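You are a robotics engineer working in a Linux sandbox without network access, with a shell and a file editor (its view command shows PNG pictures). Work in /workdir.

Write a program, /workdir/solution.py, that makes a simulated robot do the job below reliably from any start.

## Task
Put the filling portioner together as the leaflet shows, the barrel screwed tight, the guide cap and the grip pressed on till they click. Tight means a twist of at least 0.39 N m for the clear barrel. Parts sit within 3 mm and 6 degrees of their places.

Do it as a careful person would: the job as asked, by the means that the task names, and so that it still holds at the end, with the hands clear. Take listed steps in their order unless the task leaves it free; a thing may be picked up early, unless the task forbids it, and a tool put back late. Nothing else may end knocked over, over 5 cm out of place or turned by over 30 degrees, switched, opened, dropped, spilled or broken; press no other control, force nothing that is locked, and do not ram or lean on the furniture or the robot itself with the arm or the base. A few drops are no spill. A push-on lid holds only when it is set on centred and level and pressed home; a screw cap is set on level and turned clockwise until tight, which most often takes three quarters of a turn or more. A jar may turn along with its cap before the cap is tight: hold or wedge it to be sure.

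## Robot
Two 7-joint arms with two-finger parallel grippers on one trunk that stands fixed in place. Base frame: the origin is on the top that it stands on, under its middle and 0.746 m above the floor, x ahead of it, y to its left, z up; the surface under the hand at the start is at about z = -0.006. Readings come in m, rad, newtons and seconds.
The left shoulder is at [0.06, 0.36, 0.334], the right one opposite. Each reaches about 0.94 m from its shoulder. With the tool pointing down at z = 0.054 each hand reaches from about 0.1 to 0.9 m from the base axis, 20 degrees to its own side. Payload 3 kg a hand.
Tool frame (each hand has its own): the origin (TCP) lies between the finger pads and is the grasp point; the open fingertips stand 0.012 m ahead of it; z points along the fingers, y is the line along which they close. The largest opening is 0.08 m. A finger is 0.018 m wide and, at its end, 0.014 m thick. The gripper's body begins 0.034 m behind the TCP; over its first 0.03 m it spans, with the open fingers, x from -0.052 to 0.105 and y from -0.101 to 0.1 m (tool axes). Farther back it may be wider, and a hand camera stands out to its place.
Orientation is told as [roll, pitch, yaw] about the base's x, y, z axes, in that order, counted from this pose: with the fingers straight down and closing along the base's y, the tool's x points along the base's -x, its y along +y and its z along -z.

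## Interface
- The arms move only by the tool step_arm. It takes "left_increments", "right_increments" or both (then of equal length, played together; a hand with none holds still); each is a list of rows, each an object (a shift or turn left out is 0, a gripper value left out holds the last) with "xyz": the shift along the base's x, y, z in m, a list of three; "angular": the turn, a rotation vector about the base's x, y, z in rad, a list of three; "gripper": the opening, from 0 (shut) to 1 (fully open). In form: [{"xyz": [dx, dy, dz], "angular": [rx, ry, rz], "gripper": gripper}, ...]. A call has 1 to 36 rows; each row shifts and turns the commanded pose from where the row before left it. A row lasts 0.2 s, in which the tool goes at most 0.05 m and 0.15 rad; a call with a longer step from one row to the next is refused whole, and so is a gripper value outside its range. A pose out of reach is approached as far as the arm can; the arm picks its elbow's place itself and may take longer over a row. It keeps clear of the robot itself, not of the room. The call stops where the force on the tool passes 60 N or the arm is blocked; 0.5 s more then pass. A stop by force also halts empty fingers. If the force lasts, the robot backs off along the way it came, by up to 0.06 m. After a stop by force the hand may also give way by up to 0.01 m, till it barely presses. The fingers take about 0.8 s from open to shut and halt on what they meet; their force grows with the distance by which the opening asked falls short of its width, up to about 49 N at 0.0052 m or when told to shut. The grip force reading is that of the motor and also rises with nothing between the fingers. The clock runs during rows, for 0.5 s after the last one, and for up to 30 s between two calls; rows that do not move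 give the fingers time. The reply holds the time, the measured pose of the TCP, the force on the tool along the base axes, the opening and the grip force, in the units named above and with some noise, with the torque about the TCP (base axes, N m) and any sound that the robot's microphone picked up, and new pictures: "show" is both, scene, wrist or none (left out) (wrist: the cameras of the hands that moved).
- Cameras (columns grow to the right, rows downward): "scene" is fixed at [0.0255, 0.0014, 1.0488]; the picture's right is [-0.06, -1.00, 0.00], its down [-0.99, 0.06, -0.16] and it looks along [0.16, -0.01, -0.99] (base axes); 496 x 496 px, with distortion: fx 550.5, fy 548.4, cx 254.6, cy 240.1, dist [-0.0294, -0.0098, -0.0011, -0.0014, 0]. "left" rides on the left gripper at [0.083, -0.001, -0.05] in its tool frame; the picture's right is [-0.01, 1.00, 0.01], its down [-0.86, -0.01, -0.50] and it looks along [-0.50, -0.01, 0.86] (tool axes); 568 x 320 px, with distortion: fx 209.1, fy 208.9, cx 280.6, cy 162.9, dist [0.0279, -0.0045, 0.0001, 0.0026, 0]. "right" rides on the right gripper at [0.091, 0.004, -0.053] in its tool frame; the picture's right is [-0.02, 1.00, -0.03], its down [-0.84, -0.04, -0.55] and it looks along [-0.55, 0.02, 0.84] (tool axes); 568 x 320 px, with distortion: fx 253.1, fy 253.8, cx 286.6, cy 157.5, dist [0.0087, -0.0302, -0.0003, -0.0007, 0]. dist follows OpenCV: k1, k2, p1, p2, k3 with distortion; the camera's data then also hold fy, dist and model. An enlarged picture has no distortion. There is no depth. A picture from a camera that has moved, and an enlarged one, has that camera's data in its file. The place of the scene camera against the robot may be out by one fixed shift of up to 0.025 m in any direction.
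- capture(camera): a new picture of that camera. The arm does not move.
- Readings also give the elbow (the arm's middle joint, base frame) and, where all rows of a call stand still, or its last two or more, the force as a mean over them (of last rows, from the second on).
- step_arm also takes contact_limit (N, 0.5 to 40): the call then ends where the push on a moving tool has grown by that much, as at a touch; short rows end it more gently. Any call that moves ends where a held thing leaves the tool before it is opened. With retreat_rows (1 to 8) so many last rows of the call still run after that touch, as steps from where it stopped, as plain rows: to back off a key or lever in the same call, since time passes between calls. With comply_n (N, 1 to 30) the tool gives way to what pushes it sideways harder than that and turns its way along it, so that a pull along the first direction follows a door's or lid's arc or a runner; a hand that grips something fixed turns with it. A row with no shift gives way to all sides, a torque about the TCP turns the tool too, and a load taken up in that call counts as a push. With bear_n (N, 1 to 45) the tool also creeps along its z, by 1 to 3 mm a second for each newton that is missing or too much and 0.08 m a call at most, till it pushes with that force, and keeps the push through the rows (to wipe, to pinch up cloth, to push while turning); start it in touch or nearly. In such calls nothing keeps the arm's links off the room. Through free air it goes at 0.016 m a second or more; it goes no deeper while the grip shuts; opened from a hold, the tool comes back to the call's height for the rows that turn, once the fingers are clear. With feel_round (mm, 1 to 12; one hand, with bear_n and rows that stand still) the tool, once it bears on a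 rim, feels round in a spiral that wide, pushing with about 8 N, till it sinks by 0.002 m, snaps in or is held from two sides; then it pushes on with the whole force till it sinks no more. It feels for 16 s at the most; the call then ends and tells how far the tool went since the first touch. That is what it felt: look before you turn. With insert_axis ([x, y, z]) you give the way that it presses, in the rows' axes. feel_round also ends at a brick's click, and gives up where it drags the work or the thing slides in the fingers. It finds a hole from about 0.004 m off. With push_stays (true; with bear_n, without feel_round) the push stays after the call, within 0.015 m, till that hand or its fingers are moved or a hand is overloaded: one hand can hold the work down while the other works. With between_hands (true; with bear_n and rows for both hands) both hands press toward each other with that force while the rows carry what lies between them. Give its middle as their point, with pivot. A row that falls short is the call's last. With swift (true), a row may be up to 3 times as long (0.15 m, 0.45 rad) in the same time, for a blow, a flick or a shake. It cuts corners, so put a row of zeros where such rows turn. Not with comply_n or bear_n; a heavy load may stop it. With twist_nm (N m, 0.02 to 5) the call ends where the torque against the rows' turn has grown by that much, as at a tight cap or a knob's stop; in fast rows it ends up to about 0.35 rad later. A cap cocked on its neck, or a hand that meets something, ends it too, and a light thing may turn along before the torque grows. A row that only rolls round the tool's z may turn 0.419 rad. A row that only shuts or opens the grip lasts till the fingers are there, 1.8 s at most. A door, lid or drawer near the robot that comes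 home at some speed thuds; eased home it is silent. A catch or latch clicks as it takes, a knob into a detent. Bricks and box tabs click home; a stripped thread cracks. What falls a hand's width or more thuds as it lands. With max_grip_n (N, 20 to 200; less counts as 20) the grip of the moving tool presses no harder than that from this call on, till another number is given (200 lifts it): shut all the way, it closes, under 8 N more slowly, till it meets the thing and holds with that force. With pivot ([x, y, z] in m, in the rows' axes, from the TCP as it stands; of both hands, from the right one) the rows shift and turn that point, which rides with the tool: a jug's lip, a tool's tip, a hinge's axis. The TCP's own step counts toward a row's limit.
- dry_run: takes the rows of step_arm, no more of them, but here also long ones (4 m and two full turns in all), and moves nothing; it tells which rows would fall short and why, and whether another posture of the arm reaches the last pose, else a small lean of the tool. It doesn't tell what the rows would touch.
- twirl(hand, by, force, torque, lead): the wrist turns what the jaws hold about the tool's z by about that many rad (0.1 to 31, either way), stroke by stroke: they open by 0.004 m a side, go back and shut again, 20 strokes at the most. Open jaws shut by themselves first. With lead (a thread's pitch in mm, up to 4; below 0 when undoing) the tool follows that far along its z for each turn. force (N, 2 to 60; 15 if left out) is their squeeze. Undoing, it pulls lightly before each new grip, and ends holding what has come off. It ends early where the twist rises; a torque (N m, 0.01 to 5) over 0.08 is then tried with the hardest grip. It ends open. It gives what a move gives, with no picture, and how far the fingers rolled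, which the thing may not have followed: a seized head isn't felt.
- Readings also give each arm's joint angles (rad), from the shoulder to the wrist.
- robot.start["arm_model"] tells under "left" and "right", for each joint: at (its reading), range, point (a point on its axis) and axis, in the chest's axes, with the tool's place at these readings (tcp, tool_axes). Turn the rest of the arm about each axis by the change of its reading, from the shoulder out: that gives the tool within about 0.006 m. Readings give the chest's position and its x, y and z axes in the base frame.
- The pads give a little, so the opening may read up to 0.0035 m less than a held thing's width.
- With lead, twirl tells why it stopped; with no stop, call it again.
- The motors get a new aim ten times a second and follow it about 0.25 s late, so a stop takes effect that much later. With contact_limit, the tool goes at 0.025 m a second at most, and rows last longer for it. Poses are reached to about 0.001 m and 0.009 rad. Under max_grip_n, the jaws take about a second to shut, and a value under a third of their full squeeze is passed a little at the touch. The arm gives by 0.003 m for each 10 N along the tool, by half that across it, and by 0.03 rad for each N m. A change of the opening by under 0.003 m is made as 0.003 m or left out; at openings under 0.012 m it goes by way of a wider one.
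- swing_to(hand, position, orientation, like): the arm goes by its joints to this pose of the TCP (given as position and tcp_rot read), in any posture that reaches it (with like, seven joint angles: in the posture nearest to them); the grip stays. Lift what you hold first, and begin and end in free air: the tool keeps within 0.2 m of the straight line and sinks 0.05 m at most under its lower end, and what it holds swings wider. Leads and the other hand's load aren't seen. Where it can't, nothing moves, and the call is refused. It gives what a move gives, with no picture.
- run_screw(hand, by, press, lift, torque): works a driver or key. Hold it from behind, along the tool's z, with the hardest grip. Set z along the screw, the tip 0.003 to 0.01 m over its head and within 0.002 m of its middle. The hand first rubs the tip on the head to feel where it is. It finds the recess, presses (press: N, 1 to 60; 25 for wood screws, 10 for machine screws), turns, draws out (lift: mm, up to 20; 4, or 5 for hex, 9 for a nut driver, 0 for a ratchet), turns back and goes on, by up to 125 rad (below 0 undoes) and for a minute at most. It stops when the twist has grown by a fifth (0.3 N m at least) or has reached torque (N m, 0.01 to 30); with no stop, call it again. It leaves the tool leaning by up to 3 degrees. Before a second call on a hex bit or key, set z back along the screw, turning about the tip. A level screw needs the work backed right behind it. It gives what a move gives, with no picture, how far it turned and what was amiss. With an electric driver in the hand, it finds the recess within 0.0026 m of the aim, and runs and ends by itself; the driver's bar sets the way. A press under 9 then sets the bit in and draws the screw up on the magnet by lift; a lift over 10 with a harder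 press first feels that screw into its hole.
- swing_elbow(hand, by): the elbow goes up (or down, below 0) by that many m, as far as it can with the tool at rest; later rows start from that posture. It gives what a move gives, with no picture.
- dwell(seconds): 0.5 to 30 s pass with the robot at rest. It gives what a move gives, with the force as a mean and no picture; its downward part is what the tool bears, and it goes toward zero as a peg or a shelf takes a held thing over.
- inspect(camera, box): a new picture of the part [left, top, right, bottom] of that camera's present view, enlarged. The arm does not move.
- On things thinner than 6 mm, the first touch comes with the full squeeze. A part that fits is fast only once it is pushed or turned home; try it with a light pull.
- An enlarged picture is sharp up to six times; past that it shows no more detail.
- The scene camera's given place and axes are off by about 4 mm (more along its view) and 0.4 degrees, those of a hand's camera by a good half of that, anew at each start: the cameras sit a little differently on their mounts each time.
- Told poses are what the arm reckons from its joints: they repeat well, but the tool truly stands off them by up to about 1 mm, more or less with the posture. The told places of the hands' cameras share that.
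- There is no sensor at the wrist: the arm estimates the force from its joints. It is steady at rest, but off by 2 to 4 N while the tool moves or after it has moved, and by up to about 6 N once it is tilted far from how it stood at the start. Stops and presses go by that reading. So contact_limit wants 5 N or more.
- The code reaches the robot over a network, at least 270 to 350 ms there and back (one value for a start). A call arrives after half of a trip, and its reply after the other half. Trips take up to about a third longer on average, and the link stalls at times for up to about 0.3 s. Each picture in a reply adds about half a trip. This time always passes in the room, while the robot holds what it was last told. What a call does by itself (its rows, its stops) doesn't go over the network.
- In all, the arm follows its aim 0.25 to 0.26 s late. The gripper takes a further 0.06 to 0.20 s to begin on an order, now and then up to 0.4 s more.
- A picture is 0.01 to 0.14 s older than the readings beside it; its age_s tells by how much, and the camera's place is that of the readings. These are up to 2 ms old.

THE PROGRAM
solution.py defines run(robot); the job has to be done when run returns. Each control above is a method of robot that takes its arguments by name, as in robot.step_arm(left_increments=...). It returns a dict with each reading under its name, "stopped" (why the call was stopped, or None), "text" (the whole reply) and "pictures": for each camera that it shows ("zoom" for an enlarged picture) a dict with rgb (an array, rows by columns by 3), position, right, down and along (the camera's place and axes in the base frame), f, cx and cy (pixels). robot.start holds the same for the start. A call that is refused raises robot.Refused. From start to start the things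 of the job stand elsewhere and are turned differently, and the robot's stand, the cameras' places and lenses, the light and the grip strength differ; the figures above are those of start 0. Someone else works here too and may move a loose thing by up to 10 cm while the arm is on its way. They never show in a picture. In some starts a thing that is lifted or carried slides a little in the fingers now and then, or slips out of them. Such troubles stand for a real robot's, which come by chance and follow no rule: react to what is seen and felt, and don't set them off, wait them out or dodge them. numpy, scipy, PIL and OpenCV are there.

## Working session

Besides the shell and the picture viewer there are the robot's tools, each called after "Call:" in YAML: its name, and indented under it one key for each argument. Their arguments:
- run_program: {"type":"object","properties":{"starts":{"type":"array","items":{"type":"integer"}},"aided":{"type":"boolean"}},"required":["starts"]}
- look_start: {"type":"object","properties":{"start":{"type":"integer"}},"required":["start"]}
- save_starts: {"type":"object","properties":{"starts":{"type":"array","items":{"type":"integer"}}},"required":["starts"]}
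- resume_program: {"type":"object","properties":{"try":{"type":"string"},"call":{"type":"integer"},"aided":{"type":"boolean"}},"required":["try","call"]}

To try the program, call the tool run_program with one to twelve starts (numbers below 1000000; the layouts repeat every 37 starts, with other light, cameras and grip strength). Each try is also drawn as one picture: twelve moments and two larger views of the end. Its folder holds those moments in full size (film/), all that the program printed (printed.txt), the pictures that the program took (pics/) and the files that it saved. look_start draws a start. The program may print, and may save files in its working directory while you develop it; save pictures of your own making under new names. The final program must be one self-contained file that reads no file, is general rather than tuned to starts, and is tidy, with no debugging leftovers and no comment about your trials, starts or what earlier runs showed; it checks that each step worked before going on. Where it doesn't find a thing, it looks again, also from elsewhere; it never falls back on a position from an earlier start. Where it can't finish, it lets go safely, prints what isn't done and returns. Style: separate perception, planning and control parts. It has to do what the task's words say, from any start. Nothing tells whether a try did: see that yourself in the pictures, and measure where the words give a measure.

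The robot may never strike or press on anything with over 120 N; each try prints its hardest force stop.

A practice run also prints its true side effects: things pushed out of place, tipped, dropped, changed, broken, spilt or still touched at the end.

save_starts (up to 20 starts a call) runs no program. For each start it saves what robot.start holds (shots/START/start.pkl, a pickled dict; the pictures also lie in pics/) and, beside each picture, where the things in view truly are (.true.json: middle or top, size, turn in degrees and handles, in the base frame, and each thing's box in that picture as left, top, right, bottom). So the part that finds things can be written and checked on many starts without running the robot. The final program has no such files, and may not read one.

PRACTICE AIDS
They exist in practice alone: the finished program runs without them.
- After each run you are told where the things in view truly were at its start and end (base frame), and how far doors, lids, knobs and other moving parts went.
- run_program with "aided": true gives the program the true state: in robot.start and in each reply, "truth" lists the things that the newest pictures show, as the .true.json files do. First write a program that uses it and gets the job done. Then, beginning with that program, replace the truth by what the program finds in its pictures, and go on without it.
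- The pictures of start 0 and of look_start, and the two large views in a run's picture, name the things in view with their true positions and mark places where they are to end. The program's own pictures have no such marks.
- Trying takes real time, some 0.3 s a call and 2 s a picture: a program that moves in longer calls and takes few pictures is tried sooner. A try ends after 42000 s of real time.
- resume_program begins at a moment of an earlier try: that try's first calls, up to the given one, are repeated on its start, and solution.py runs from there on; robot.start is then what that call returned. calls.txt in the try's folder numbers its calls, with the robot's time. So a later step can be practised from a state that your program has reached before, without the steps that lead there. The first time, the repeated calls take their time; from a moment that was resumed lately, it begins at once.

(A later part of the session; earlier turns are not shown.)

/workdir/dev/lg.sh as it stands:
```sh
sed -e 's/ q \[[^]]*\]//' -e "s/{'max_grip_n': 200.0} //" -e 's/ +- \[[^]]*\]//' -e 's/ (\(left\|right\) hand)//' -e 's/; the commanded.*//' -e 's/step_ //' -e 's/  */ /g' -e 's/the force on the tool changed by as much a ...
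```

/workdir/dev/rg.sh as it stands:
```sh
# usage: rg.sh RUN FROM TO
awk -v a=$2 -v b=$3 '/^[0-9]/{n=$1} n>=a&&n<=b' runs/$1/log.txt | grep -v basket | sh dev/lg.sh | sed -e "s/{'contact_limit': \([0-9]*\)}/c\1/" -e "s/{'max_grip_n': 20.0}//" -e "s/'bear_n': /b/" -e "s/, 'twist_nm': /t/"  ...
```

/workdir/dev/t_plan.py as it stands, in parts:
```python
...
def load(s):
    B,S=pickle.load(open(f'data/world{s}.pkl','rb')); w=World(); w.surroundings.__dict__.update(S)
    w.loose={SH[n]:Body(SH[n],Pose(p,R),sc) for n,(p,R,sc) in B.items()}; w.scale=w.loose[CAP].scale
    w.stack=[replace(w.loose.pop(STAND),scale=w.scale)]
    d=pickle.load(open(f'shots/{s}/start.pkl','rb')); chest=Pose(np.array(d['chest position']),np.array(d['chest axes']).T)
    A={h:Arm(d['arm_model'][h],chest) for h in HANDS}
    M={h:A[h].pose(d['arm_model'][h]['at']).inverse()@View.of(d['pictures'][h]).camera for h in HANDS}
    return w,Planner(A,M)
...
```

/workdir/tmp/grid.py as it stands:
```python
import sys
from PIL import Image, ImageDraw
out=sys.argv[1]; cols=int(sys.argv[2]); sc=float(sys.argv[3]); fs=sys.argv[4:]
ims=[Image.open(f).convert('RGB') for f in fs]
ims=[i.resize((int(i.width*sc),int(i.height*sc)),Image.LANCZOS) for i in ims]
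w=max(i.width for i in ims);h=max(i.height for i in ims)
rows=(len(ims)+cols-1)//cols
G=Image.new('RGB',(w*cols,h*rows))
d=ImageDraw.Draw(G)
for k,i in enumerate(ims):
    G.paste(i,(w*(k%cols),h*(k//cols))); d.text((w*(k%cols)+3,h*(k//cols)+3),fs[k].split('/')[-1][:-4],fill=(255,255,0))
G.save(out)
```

```bash
cd /workdir; sh dev/rg.sh 027_start22 79 94; echo; sh dev/rg.sh 027_start36 86 92; echo; grep -n "60 N\|force" runs/027_start23/log.txt | grep -v "changed by" | sh dev/lg.sh | cut -c1-250
```

```text
80 l 154.0 c10 [ 189.7 -101.7 6.7] [-0. 0. -0.27] F [1.1,0.8,0.5] T 0.19 gap 61.6 0.2 
81 l 156.1  [ 189.7 -101.6 6.6] [-0. 0. -0.27] F [1.2,0.8,0.4] T 0.18 gap 43.7 16.8 
82 l 158.0 [ 189.1 -101. 112.5] [-0. 0. -0.27] F [-0.6,1.9,-0.5] T -0.12 gap 41.6 18.4 
83 swing l 160.5 dq 0.08 [309.5 -70.5 181.5] [-0. 0. -1.04] F [1.4,1.0,-0.7] T 0.01 gap 41.6 18.3 
 # measure held white seal ring [ 0.46 -4.34 0.37 -20.25] tilt 1 sup 0.58 scale 1.0127 bottom 170.8 ERR [ 0.89 -0.13 1.02] 1
 # measure stack red valve [ 0.36 -1.14 -0.64 -1.28] tilt 0 sup 0.85 scale 1.0090 bottom 77.0 ERR [ 0.4 -0.43 0.06] 0
86 l 163.2 [308.4 -71.1 118.1] [-0. 0.02 -1.05] F [-0.1,0.0,-0.2] T 0.1 gap 41.6 18.3 
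 # measure held white seal ring [-0.19 0.11 0.06 -5.91] tilt 0 sup 0.63 scale 1.0127 bottom 107.4 ERR [ 0.3 -0.07 1.28] 1
 # measure stack red valve [-0.22 0.24 0.59 -2.86] tilt 0 sup 0.79 scale 1.0061 bottom 77.6 ERR [ 0.19 -0.19 0.65] 0
89 l 165.8 [308.4 -70.7 111. ] [-0.01 0.03 -1.05] F [0.6,0.1,-1.0] T 0.01 gap 41.6 18.2 
90 l 167.9 c8 [308.9 -71.9 103.3] [-0.01 0.02 -1.05] F [-0.2,-1.4,1.8] T 0.13 gap 41.0 21.4 stopped in row 6: touch
91 l 169.5 c8 [308.9 -71.5 103.1] [-0.01 0.03 -1.05] F [-1.0,-0.3,1.7] T 0.08 gap 41.0 21.2 stopped in row 4: touch
 # LOWER 6.2
 # TROUBLE 91 the white seal ring didn't go down to its place ['persist','fetch','seat','insert']
92 dwell r 171.4 {'seconds': 1.0} [ 382.1 -360.1 695.8] [ 0. -0.04 -0. ] F [-0.9,1.3,0.1] T 0.02 gap 37.3 0.1 
93 dwell r 173.2 {'seconds': 1.0} [ 382.1 -360.1 695.8] [ 0. -0.04 -0. ] F [-0.9,1.3,0.2] T 0.03 gap 37.3 0.2 
94 l 174.9 [308.3 -71. 180.7] [-0.01 0.03 -1.05] F [1.9,0.2,-0.7] T 0.06 gap 41.0 21.5 
 # TROUBLE 94 no place to put the white seal ring down ['run','_p','persist','recover']

86 r 161.6 [263.4 115. 112.4] [0. 0.01 1.57] F [-0.8,-1.4,0.4] T -0.1 gap 39.4 17.6 
 # measure held white seal ring [ 0.04 -0.05 -0.01 0.09] tilt 0 sup 0.68 scale 0.9441 bottom 103.8 ERR [ 0.23 -1.43 2.34] 0
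 # measure stack red valve [-0.03 0.29 -0.58 4. ] tilt 0 sup 0.76 scale 0.9409 bottom 74.9 ERR [-0.39 0.05 -0.67] 0
89 r 164.1 [263.4 115.4 104.6] [0. 0.01 1.57] F [0.1,-1.1,0.1] T 0.11 gap 39.4 17.0 
90 r 166.0 c8 [263.8 116.3 100.7] [0. 0.01 1.57] F [-1.1,-0.9,0.2] T 0.07 gap 39.2 16.8 stopped in row 5: touch
91 r 167.4 c8 [263.6 116.7 100.5] [0. 0. 1.57] F [-0.6,-0.4,1.8] T -0.01 gap 38.9 18.5 stopped in row 3: touch
 # LOWER 8.5
 # TROUBLE 91 the white seal ring didn't go down to its place ['persist','fetch','seat','insert']
92 dwell r 169.2 {'seconds': 1.0} [264.1 115.8 100.6] [0. 0.01 1.57] F [-1.1,-0.9,0.4] T -0.01 gap 38.9 18.6 

120:115 l 213.3 [262.5 -43.3 112.1] [ 0. -0. -1.84] F [0.4, 0.8, 3.4] T 0.07 gap 35.1 0.0 stopped in row 2: the force on the tool passed its limit at 62 N (the readings are from after the stop)
128:123 l 223.5 [262.8 -44.8 112.1] [ 0. 0. -1.84] F [0.0, -1.0, 3.8] T -0.03 gap 35.1 0.0 stopped in row 2: the force on the tool passed its limit at 61 N (the readings are from after the stop)
136:131 l 233.8 [263.6 -46. 112. ] [ 0. 0. -1.84] F [-0.6, 0.4, 4.4] T -0.02 gap 35.1 0.0 stopped in row 2: the force on the tool passed its limit at 62 N (the readings are from after the stop)
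144:139 l 244.1 [264.7 -47.5 111.8] [-0. -0. -1.84] F [0.4, -0.1, 4.5] T -0.13 gap 35.1 0.1 stopped in row 2: the force on the tool passed its limit at 62 N (the readings are from after the stop)
```

```bash
cd /workdir && for r in 25 28 29 30 33; do echo == $r; grep "left the tool\|TROUBLE\|MOVED\|SURVEY" runs/027_start$r/log.txt | sh dev/lg.sh | cut -c1-230 | head -8; done; python3 tmp/grid.py tmp/a.png 4 0.45 $(ls runs/027_start25/m*loose_red_valve.jpg | head -3) $(ls runs/027_start28/m*loose_red_valve.jpg | tail -2) $(ls runs/027_start29/m*loose*.jpg | head -3)
```

```text
== 25
 # SURVEY True 10 stand 0.88 t0 e-1; ring 0.85 t0 e1; cap 0.89 t0 e1; barrel 0.87 t94 e0; valve 0.79 t0 e1; nozzle 0.82 t0 e1; grip 0.80 t0 e2; sleeve 0.78 t0 e2; ring 0.86 t0 e1; piston 0.71 t0 e2;
 # MOVED red valve [0.454, 0.326, 0.006] [0.465, 0.348, 0.006] 0
 # MOVED red valve [0.465, 0.348, 0.006] [0.484, 0.384, 0.006] 54
 # TROUBLE 58 the red valve isn't seen where it should be ['persist', 'fetch', 'pick', 'measure']
 # SURVEY True 10 stand 0.84 t0 e-1; nozzle 0.65 t0 e1; ring 0.84 t0 e1; cap 0.89 t0 e1; barrel 0.87 t94 e0; grip 0.80 t0 e2; sleeve 0.77 t0 e2; ring 0.86 t0 e1; piston 0.72 t0 e2; valve 0.69 t0 e3;
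 # TROUBLE 88 the red valve isn't seen where it should be ['persist', 'fetch', 'pick', 'measure']
 # SURVEY True 10 stand 0.84 t0 e-1; nozzle 0.65 t0 e1; ring 0.85 t0 e1; cap 0.89 t0 e1; barrel 0.87 t94 e0; grip 0.79 t0 e2; sleeve 0.77 t0 e2; ring 0.85 t0 e1; piston 0.70 t0 e2; valve 0.68 t0 e3;
 # TROUBLE 117 the red valve isn't seen where it should be ['persist', 'fetch', 'pick', 'measure']
== 28
 # SURVEY True 10 stand 0.83 t0 e-1; ring 0.84 t0 e5; cap 0.84 t0 e5; grip 0.79 t0 e4; barrel 0.86 t94 e5; piston 0.76 t0 e4; valve 0.75 t0 e4; sleeve 0.73 t0 e4; nozzle 0.76 t0 e5; ring 0.71 t0 e6;
 # MOVED red valve [0.239, 0.335, 0.0] [0.254, 0.34, 0.001] 90
62 r 129.3 [245. 326.6 74.6] [-0. -0.2 2.09] F [-1.4, 1.6, 0.8] T -0.14 gap 0.0 30.8 stopped in row 3: the held thing left the tool
 # TROUBLE 62 the right hand was held up ['fetch', 'pick', 'withdraw', 'go']
 # SURVEY True 10 stand 0.81 t0 e-1; nozzle 0.62 t0 e0; ring 0.84 t0 e2; cap 0.82 t0 e2; grip 0.80 t0 e0; barrel 0.83 t94 e3; piston 0.76 t0 e2; sleeve 0.76 t0 e1; ring 0.64 t0 e4; valve 0.71 t0 e2;
 # TROUBLE 92 the red valve isn't seen where it should be ['persist', 'fetch', 'pick', 'measure']
 # SURVEY True 10 stand 0.81 t0 e-1; nozzle 0.63 t0 e0; ring 0.84 t0 e2; cap 0.83 t0 e2; grip 0.80 t0 e0; barrel 0.83 t94 e3; piston 0.75 t0 e2; sleeve 0.73 t0 e1; ring 0.65 t0 e4; valve 0.71 t0 e2;
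 # TROUBLE 123 the red valve isn't seen where it should be ['persist', 'fetch', 'pick', 'measure']
== 29
 # SURVEY True 10 stand 0.84 t0 e-1; ring 0.82 t0 e3; nozzle 0.85 t0 e3; cap 0.86 t0 e4; sleeve 0.74 t0 e4; ring 0.85 t0 e4; grip 0.73 t0 e3; barrel 0.78 t94 e3; valve 0.67 t0 e4; piston 0.70 t0 e4;
 # MOVED steel nozzle [0.221, 0.321, 0.014] [0.215, 0.401, 0.015] 13
 # MOVED steel nozzle [0.215, 0.401, 0.015] [0.216, 0.408, 0.009] 63
 # TROUBLE 35 the steel nozzle isn't seen where it should be ['persist', 'fetch', 'pick', 'measure']
 # SURVEY True 10 stand 0.84 t0 e-1; ring 0.82 t0 e3; cap 0.86 t0 e4; sleeve 0.72 t0 e4; ring 0.84 t0 e4; grip 0.73 t0 e3; barrel 0.78 t94 e3; valve 0.67 t0 e4; piston 0.71 t0 e4; nozzle 0.64 t0 e12;
 # TROUBLE 66 the steel nozzle isn't seen where it should be ['persist', 'fetch', 'pick', 'measure']
 # SURVEY True 10 stand 0.84 t0 e-1; ring 0.82 t0 e3; cap 0.86 t0 e4; sleeve 0.73 t0 e4; ring 0.85 t0 e4; grip 0.73 t0 e3; barrel 0.78 t94 e3; valve 0.67 t0 e4; piston 0.70 t0 e4; nozzle 0.65 t0 e12;
 # TROUBLE 97 the steel nozzle isn't seen where it should be ['persist', 'fetch', 'pick', 'measure']
== 30
 # SURVEY True 10 stand 0.84 t0 e-1; ring 0.80 t0 e5; ring 0.89 t0 e5; nozzle 0.83 t0 e5; cap 0.82 t0 e7; barrel 0.82 t94 e5; piston 0.71 t0 e5; grip 0.73 t0 e5; sleeve 0.71 t0 e5; valve 0.63 t0 e5;
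 # MOVED steel nozzle [0.287, 0.05, 0.011] [0.381, 0.063, 0.011] 50
 # TROUBLE 38 the steel nozzle isn't seen where it should be ['persist', 'fetch', 'pick', 'measure']
 # SURVEY True 10 stand 0.84 t0 e-1; ring 0.79 t0 e5; ring 0.89 t0 e5; cap 0.83 t0 e7; barrel 0.82 t94 e5; piston 0.71 t0 e5; grip 0.72 t0 e5; sleeve 0.72 t0 e5; valve 0.62 t0 e5; nozzle 0.66 t63 e6;
 # MOVED clear barrel [0.414, 0.065, 0.02] [0.41, 0.067, 0.02] 94
232 swing l 467.6 dq 0.67 [ 183.5 -162.5 237.3] [ 0.02 -0.19 -3.13] F [-0.7, -1.0, 1.4] T -0.19 gap 0.0 26.3 heard: thud stopped: the held thing left the tool
 # TROUBLE 232 the left arm stopped on its way ['travel', 'swing', 'swing', '_swing_to']
 # SURVEY True 10 stand 0.78 t0 e-1; nozzle 0.52 t0 e2; valve 0.34 t0 e2; ring 0.53 t0 e2; barrel 0.70 t0 e2; ring 0.77 t0 e2; cap 0.84 t0 e4; grip 0.76 t0 e3; sleeve 0.66 t0 e2; piston 0.70 t99 e1;
== 33
 # SURVEY True 10 stand 0.83 t0 e-1; ring 0.77 t0 e5; barrel 0.86 t94 e4; grip 0.77 t0 e5; cap 0.81 t0 e4; nozzle 0.77 t0 e4; ring 0.81 t0 e5; piston 0.76 t0 e5; valve 0.65 t0 e5; sleeve 0.66 t0 e6;
 # MOVED clear barrel [0.395, 0.183, 0.028] [0.384, 0.189, 0.028] 94
107 r 186.3 [388. 152.8 96.2] [ 0.22 -0.01 0.85] F [1.1, 2.2, -1.4] T -0.19 gap 8.8 0.1 stopped in row 4: the held thing left the tool
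 # TROUBLE 107 the right hand was held up ['fetch', 'pick', 'withdraw', 'go']
 # SURVEY True 10 stand 0.82 t0 e-1; nozzle 0.54 t0 e0; valve 0.41 t0 e1; ring 0.60 t0 e0; ring 0.77 t0 e3; grip 0.78 t0 e2; cap 0.85 t0 e1; piston 0.76 t0 e3; sleeve 0.68 t0 e4; barrel 0.86 t94 e0;
 # TROUBLE 132 no way to take the clear barrel ['run', '_p', 'persist', 'fetch']
 # SURVEY True 10 stand 0.82 t0 e-1; nozzle 0.54 t0 e0; valve 0.42 t0 e1; ring 0.60 t0 e0; ring 0.76 t0 e3; grip 0.78 t0 e2; cap 0.85 t0 e1; piston 0.77 t0 e3; sleeve 0.68 t0 e4; barrel 0.86 t94 e0;
 # TROUBLE 154 no way to take the clear barrel ['run', '_p', 'persist', 'fetch']
```

View /workdir/tmp/a.png

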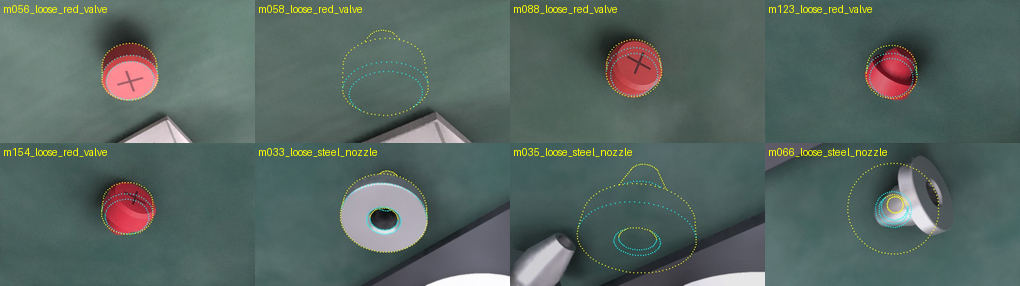

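```bash
cd /workdir && for f in runs/02[37]*/log.txt; do awk -v f=$f '/held white/&&!d{d=1; match(prev,/gap [0-9.]* [0-9.]*/); g=substr(prev,RSTART,RLENGTH); match($0,/sup.*/); s=substr($0,RSTART)} /LOWER/&&d==1{print substr(f,6,11),g,s,$3; d=2} {prev=$0}' $f; done; sh dev/rg.sh 027_start23 103 118;  python3 tmp/grid.py tmp/a.png 3 0.6 runs/027_start22/m087*.jpg runs/027_start36/m087*.jpg runs/027_start36/m088*.jpg
```

```text
023_start12 gap 42.6 18.1 sup 0.83 scale 0.9678 bottom 162.1 ERR [-0.04  0.88 -0.02] 0 0.1
023_start15 gap 43.7 16.4 sup 0.84 scale 0.9993 bottom 171.7 ERR [-0.12 -0.73 -0.98] 1 0.5
023_start16 gap 42.7 13.3 sup 0.95 scale 0.9640 bottom 164.6 ERR [ 0.08 -1.23 -0.5 ] 0 -1.7
023_start18 gap 42.7 17.2 sup 0.74 scale 0.9823 bottom 171.9 ERR [-0.51 -0.59 -0.17] 0 0.6
023_start20 gap 46.2 15.9 sup 0.93 scale 1.0681 bottom 179.9 ERR [-0.15 -1.08 -0.58] 0 -1.3
023_start21 gap 42.6 18.4 sup 0.55 scale 0.9674 bottom 161.3 ERR [-0.2  -0.74  0.22] 0 -0.9
027_start15 gap 43.7 16.3 sup 0.83 scale 0.9962 bottom 172.2 ERR [-0.84  0.05 -0.65] 1 0.8
027_start22 gap 41.6 18.3 sup 0.58 scale 1.0127 bottom 170.8 ERR [ 0.89 -0.13  1.02] 1 6.2
027_start23 gap 44.0 17.7 sup 0.84 scale 1.0533 bottom 175.5 ERR [0.67 0.76 0.68] 0 3.5
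027_start27 gap 41.5 18.1 sup 0.97 scale 0.9704 bottom 162.3 ERR [ 0.19 -0.43  0.17] 0 -0.3
027_start30 gap 45.1 19.6 sup 0.84 scale 1.0398 bottom 170.7 ERR [-0.17 -0.12 -0.05] 1 0.2
027_start33 gap 42.0 17.6 sup 0.82 scale 0.9921 bottom 173.3 ERR [0.11 0.48 0.32] 0 0.9
027_start34 gap 45.8 19.3 sup 0.88 scale 1.0716 bottom 177.1 ERR [-0.57 -0.03  0.49] 0 -0.8
027_start36 gap 39.4 17.4 sup 0.75 scale 0.9441 bottom 169.6 ERR [ 0.17 -1.37  2.25] 0 8.5
104 l 196.1 [261.4 -40.8 147.3] [ 0. 0. -1.83] F [1.6,0.3,-0.9] T -0.02 gap 35.1 0.2 
105 l 200.5 c8 [262.1 -41.4 112. ] [ 0. 0. -1.83] F [0.1,0.4,-0.1] T 0.04 gap 35.1 0.1 stopped in row 17: touch
106 l 201.9 c8 [262. -41.4 112. ] [ 0. 0. -1.83] F [-0.1,0.2,-0.7] T 0.09 gap 35.1 0.0 stopped in row 3: touch
 # LOWER 3.8
107 l 203.2 [262.2 -41.4 112. ] [ 0. 0. -1.84] F [0.1,-0.6,3.7] T 0.12 gap 35.1 0.0 
108 l 204.4 [262.3 -41.9 112. ] [ 0. 0. -1.84] F [1.4,2.2,10.8] T 0.11 gap 35.1 0.1 
109 l 205.7 [262.2 -42.2 112.2] [ 0. 0. -1.84] F [0.3,4.5,18.6] T 0.1 gap 35.1 0.0 
110 l 206.9 [262.3 -42.3 112.2] [ 0. -0. -1.84] F [0.2,3.9,22.7] T 0.08 gap 35.1 0.1 
111 l 208.2 [262.3 -42.4 112.2] [ 0. -0. -1.84] F [-1.0,6.9,30.8] T 0.08 gap 35.1 0.0 
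112 l 209.4 [262.3 -42.4 112.2] [ 0. -0. -1.84] F [-1.8,8.6,35.8] T 0.09 gap 35.1 0.0 
113 l 210.6 [262.3 -42.5 112.1] [ 0. -0. -1.84] F [-2.8,11.3,43.6] T 0.09 gap 35.1 0.0 
114 l 211.8 [262.4 -42.7 112.1] [ 0. -0. -1.84] F [-4.0,14.0,51.3] T 0.11 gap 35.1 0.0 
115 l 213.3 [262.5 -43.3 112.1] [ 0. -0. -1.84] F [0.4,0.8,3.4] T 0.07 gap 35.1 0.0 stopped in row 2: the force on the tool passed its limit at 62 N (the readings are fro
116 l 214.6 [262.5 -43.5 112.1] [ 0. -0. -1.84] F [0.3,0.7,8.9] T 0.09 gap 35.1 0.0 
117 l 215.8 [262.5 -43.5 112.1] [ 0. -0. -1.84] F [-0.5,2.6,14.3] T 0.07 gap 35.1 0.2 
118 l 217.0 [262.6 -43.6 112.1] [ 0. -0. -1.84] F [-1.8,5.2,21.9] T 0.09 gap 35.1 0.1 
```

View /workdir/tmp/a.png

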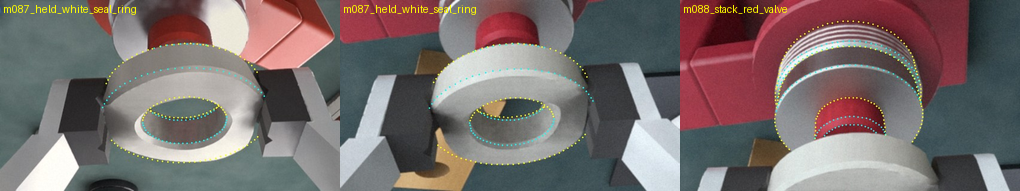

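```bash
cd /workdir && for p in "held blue" "held red valve"; do for f in runs/02[37]*/log.txt; do awk -v f=$f -v p="$p" '$0~p&&!d{d=1; match(prev,/gap [0-9.]* [0-9.]*/); g=substr(prev,RSTART,RLENGTH); match($0,/sup.* bottom/); s=substr($0,RSTART,RLENGTH-7)} /LOWER/&&d==1{printf "%s %s %s %s | ", substr(f,15,2),g,s,$3; d=2} {prev=$0}' $f; done; echo; done; grep -h "gap 0.0\|gap 0.8" runs/027_start28/log.txt | head -0; sh dev/rg.sh 027_start34 196 222 150
```

```text
12 gap 38.4 19.1 sup 0.86 scale 0.9661 1.3 | 15 gap 38.5 16.5 sup 0.98 scale 1.0009 2.4 | 16 gap 37.0 17.3 sup 0.98 scale 0.9620 0.0 | 18 gap 37.3 17.5 sup 0.71 scale 0.9799 3.7 | 21 gap 37.1 18.4 sup 0.90 scale 0.9681 0.0 | 15 gap 38.1 16.6 sup 0.70 scale 1.0015 3.8 | 23 gap 41.0 19.7 sup 0.83 scale 1.0555 1.1 | 27 gap 36.9 17.2 sup 0.57 scale 0.9745 2.5 | 34 gap 41.6 19.1 sup 0.98 scale 1.0775 0.4 | 
12 gap 18.7 18.8 sup 0.89 scale 0.9646 2.0 | 15 gap 19.2 16.9 sup 0.94 scale 1.0063 0.2 | 16 gap 18.7 14.7 sup 1.00 scale 0.9618 -0.9 | 18 gap 19.1 16.3 sup 0.93 scale 0.9845 0.0 | 20 gap 20.8 16.5 sup 0.94 scale 1.0646 0.0 | 21 gap 18.6 19.1 sup 0.83 scale 0.9731 -0.6 | 15 gap 19.2 16.7 sup 0.96 scale 0.9996 -0.7 | 22 gap 19.3 19.9 sup 0.94 scale 1.0144 -0.2 | 23 gap 20.3 18.7 sup 0.87 scale 1.0444 0.3 | 27 gap 18.4 16.8 sup 0.96 scale 0.9722 -0.4 | 30 gap 19.9 19.4 sup 0.95 scale 1.0388 -0.7 | 33 gap 18.9 17.4 sup 0.83 scale 0.9953 0.1 | 34 gap 20.7 18.0 sup 0.95 scale 1.0681 -0.1 | 36 gap 18.0 17.8 sup 0.95 scale 0.9394 -0.5 | 
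197 l 385.9 [232.1 -83.9 287.8] [ 0. 0.01 -1.05] F [1.7,-1.4,-1.9] T 0.01 gap 10.8 50.1 
198 l 393.3 c8 [231.8 -83.8 212.2] [ 0. 0.01 -1.05] F [1.9,-0.1,0.0] T 0.19 gap 10.8 50.1 stopped in row 33: touch
 # LOWER 0.6
199 l 394.7 [231.8 -83.9 212.1] [ 0.01 0.01 -1.05] F [1.8,-0.4,-0.9] T 0.2 gap 26.6 0.0 
200 l 396.7 [231.8 -83.5 356.1] [ 0.01 0.01 -1.05] F [1.1,-0.7,-0.2] T 0.12 gap 26.6 0.0 
 # measure seat piston [-0.72 -0.29 1.27 0. ] tilt 0 sup 0.79 scale 1.0682 bottom 113.4 ERR [-1.45 -0.45 1.63] 0
 # MARK 201 ['piston'] level -2.4 scale 1.0677 cpu 36
 # TRUTH piston [[0.232,-0.083,0.169],-109.0,0,[0.111,0.226]]
 # TRUTH portioner stand [[0.243,-0.081,0.041],-83.0,0,[-0.004,0.087]]
202 swing l 402.8 dq 0.01 [ 244.6 -319.4 112.7] [ 0. 0.4 -0.52] F [0.9,-2.0,-0.9] T 0.08 gap 26.6 0.1 
203 l 404.2 [ 244.6 -319.3 112.5] [ 0. 0.4 -0.52] F [1.1,-1.9,-0.7] T 0.1 gap 58.7 0.0 
 # measure loose blue piston ring [0.24 0.15 0.42 2.92] tilt 0 sup 0.99 scale 1.0708 bottom -2.0 ERR [-0.8 -0.72 1.79] 0
205 l 406.2 [ 221.5 -305.3 48.3] [ 0. 0.4 -0.52] F [0.4,-1.5,0.0] T 0.05 gap 58.7 0.1 
 # measure loose blue piston ring [ 0.18 0.23 -1.21 6.2 ] tilt 0 sup 0.91 scale 1.0775 bottom -3.3 ERR [-0.62 -0.49 0.59] 0
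207 l 409.2 c10 [ 209.6 -298. 14.6] [ 0. 0.4 -0.52] F [1.8,-0.3,-0.3] T 0.22 gap 58.7 0.0 
208 l 411.2  [ 209.7 -298.1 14.6] [ 0. 0.4 -0.52] F [1.8,-0.5,-0.3] T 0.24 gap 41.6 19.4 
209 l 413.0 [ 245.2 -318.4 111.8] [ 0. 0.4 -0.52] F [0.7,1.0,-1.6] T 0.08 gap 41.6 18.9 
210 swing l 415.4 dq 0.05 [ 247. -109.5 316.5] [-0. 0.4 -1.05] F [-0.5,-1.3,-1.3] T 0.07 gap 41.6 19.1 
 # measure held blue piston ring [-0.28 -0.7 -0.28 7.1 ] tilt 1 sup 0.98 scale 1.0775 bottom 299.0 ERR [-0.17 -0.83 0.14] 2
 # measure stack piston [-0.23 -0.11 1.44 2.11] tilt 0 sup 0.72 scale 1.0727 bottom 113.2 ERR [-0.96 -0.27 1.58] 0
213 l 418.1 [230.9 -82.7 257. ] [-0. 0.39 -1.05] F [2.2,-0.2,-0.6] T 0.18 gap 41.4 18.5 
 # measure held blue piston ring [ 0.13 -0.41 -0.02 -0.59] tilt 0 sup 0.95 scale 1.0775 bottom 240.4 ERR [-0.14 -0.89 0.35] 1
 # measure stack piston [ 0.24 -0.1 -0.95 -1.91] tilt 0 sup 0.66 scale 1.0706 bottom 112.4 ERR [-0.72 -0.37 0.63] 0
216 l 420.8 [231.1 -82.7 248. ] [-0. 0.39 -1.05] F [1.5,-1.0,0.1] T 0.17 gap 41.4 19.3 
217 l 426.3 c8 [231.5 -82.6 198.2] [-0.01 0.39 -1.05] F [1.0,-0.9,1.7] T 0.22 gap 41.4 18.8 stopped in row 23: touch
 # LOWER 0.4
218 l 427.5 [231.5 -82.5 198.1] [-0.01 0.39 -1.05] F [0.6,-0.5,0.6] T 0.18 gap 58.3 0.0 
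219 l 429.3 [231.4 -82.6 316.8] [-0.01 0.39 -1.05] F [-0.5,0.0,-1.0] T 0.01 gap 58.3 0.1 
 # measure seat blue piston ring [-0.07 -0.15 0.48 0. ] tilt 1 sup 0.98 scale 1.0706 bottom 121.2 ERR [-0.79 -0.52 1.21] 0
 # MARK 220 ['blue piston ring'] level -2.7 scale 1.0704 cpu 40
 # TRUTH blue piston ring [[0.232,-0.083,0.125],144.0,0,[0.12,0.129]]
 # TRUTH portioner stand [[0.243,-0.081,0.041],-83.0,0,[-0.004,0.087]]
221 swing l 431.7 dq 0.04 [231. -83.5 317. ] [ 0. 0. -1.58] F [1.9,-0.6,-0.5] T 0.05 gap 58.3 0.0 
222 l 433.1 [231.1 -83.3 316.8] [-0. -0. -1.57] F [2.1,-0.3,-0.6] T 0.02 gap 26.4 0.0 
 # measure stack piston [-0.4 1.3 0.27 0.35] tilt 0 sup 0.85 scale 1.0710 bottom 112.6 ERR [-1.12 0.93 0.9 ] 0
```

```bash
cd /workdir && grep "measure\|MARK\|LOWER\|calib" runs/027_start23/log.txt | sh dev/lg.sh | sed -e 's/ # measure//' -e 's/tilt 0 //' | head -42 | cut -c1-130; python3 -c "
import json; print(json.load(open('data/scales.json'))['23'], json.load(open('data/layouts.json'))['23']['portioner stand'])"; grep -m3 "TRUTH white" runs/027_start23/log.txt
```

```text
 # MARK 4 [] level -4.0 scale 1.0000 cpu 1
 # calib [-0.62 0.68 -0.68] sup 0.81
 # calib [-1.76 2.36 0.93] sup 0.56
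 # MARK 33 ['stand'] level -4.0 scale 1.0488 cpu 29
 loose steel nozzle [-1.13 0.65 -2.61 -7.76] sup 0.98 scale 1.0406 bottom -6.4 ERR [-0.22 1.78 1.84] 0
 loose steel nozzle [ 0.02 0.01 0.12 -3.57] sup 0.90 scale 1.0369 bottom -6.3 ERR [-0.2 1.79 1.96] 0
 held steel nozzle [-0.77 0.57 0.1 12.05] sup 0.93 scale 1.0369 bottom 156.0 ERR [-0.34 1.22 1.29] 0
 stack stand [2.85 0.3 1.04 1.97] sup 0.83 scale 1.0393 bottom -5.2 ERR 
 held steel nozzle [0.03 0. 0. 1.51] sup 0.95 scale 1.0369 bottom 94.5 ERR [-0.25 0.69 0.75] 1
 stack stand [ 0.13 -0.22 -0.69 3.48] sup 0.69 scale 1.0429 bottom -6.1 ERR 
 # LOWER 0.0
 seat steel nozzle [-0.26 0.02 -0.16 -0. ] sup 0.93 scale 1.0429 bottom 50.1 ERR [0.04 0.53 1.4 ] 0
 # MARK 54 ['steel nozzle'] level -6.2 scale 1.0372 cpu 31
 loose red valve [ 0.97 -0.51 1.11 3.04] sup 1.00 scale 1.0404 bottom -5.1 ERR [-0.74 2.04 3.24] 0
 loose red valve [ 0.33 -0.43 -1.06 3.88] sup 0.97 scale 1.0444 bottom -6.2 ERR [-0.42 1.61 2.18] 0
 held red valve [-1.56 1.12 0.13 3.19] sup 0.87 scale 1.0444 bottom 161.5 ERR [-0.18 -0.07 0.95] 1
 stack steel nozzle [-0.03 0.02 0.23 0.49] sup 0.81 scale 1.0413 bottom 50.2 ERR [0.27 0.54 1.52] 0
 held red valve [ 0.08 -0.06 -0.03 -0.87] sup 0.92 scale 1.0444 bottom 102.8 ERR [0.15 0.06 0.2 ] 1
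 stack steel nozzle [ 0.1 -0.28 -0.68 3.75] sup 0.80 scale 1.0452 bottom 49.5 ERR [0.37 0.26 0.84] 0
 # LOWER 0.3
 seat red valve [-0.38 0.61 0.92 0. ] sup 1.00 scale 1.0452 bottom 81.7 ERR [-0.01 0.87 1.14] 0
 # MARK 73 ['red valve'] level -6.2 scale 1.0408 cpu 32
 loose white seal ring [2.07 0.25 0.32 1.71] sup 1.00 scale 1.0426 bottom -5.9 ERR [1.08 0.16 2.06] 0
 loose white seal ring [-0.03 0.05 -2.27 10.32] sup 0.99 scale 1.0533 bottom -8.2 ERR [ 1.04 0.21 -0.21] 0
 held white seal ring [ 1.37 -4.05 -0.02 -8.54] sup 0.84 scale 1.0533 bottom 175.5 ERR [0.67 0.76 0.68] 0
 stack red valve [ 0.7 -0.52 0.31 0.73] sup 0.64 scale 1.0457 bottom 81.2 ERR [ 1.06 -0.26 0.61] 0
 held white seal ring [ 0.03 -0.16 -0.08 3.73] sup 0.87 scale 1.0533 bottom 112.3 ERR [0.85 0.39 1.39] 0
 stack red valve [-0.04 0.1 -0.56 3.4 ] sup 0.62 scale 1.0492 bottom 80.6 ERR [ 1.03 -0.16 0.06] 0
 # LOWER 3.5
 seat white seal ring [ 0.58 -1.04 -2.66 -0. ] sup 0.84 scale 1.0492 bottom 90.9 ERR [ 0.61 -0.2 1.1 ] 0
 # MARK 97 ['white seal ring'] level -6.9 scale 1.0449 cpu 35
 stack white seal ring [ 0.49 0.98 -1.82 -4.25] sup 0.61 scale 1.0448 bottom 92.0 ERR [0.51 1.82 1.94] 0
 stack white seal ring [-0.19 -0.84 -2.03 5.92] sup 0.62 scale 1.0510 bottom 89.9 ERR [ 0.33 0.99 -0.09] 0
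 # LOWER 3.8
 seat white seal ring [-0.08 -1.25 4.22 0. ] sup 0.76 scale 1.0510 bottom 90.4 ERR [0.25 0.73 0.4 ] 0
 # MARK 148 ['white seal ring'] level -6.9 scale 1.0449 cpu 36
 loose clear barrel [ 1.2 1.05 -0.12 -0.64] tilt 94 sup 0.83 scale 1.0442 bottom -7.0 ERR [-0.46 0.33 1.52] 94
 loose clear barrel [ 0.12 -0.17 0.26 -1.2 ] tilt 94 sup 0.83 scale 1.0430 bottom -6.7 ERR [-0.35 0.16 1.79] 94
 held clear barrel [-0.01 0.11 -0.1 10.87] tilt 1 sup 0.86 scale 1.0430 bottom 65.2 ERR [ 0.04 -0.24 -0.07] 1
 # LOWER -1.3
 loose clear barrel [ 1.36 1.89 -0.53 -3.31] sup 0.90 scale 1.0415 bottom -6.2 ERR [1.36 0.89 1.84] 0
 loose clear barrel [-0.34 -0.28 -0.61 1.05] sup 0.74 scale 1.0426 bottom -6.9 ERR [1.02 0.61 1.23] 0
1.0542857142857143 {'name': 'portioner stand', 'centre': [0.25, -0.042, 0.036], 'size': [0.137, 0.148, 0.089], 'yaw': 93.0, 'tilt': 0, 'foot_top_z': [-0.008, 0.08]}
  # TRUTH white seal ring [[0.261, -0.042, 0.095], 29.0, 0, [0.09, 0.1]]
  # TRUTH white seal ring [[0.261, -0.043, 0.095], 29.0, 0, [0.09, 0.1]]
```

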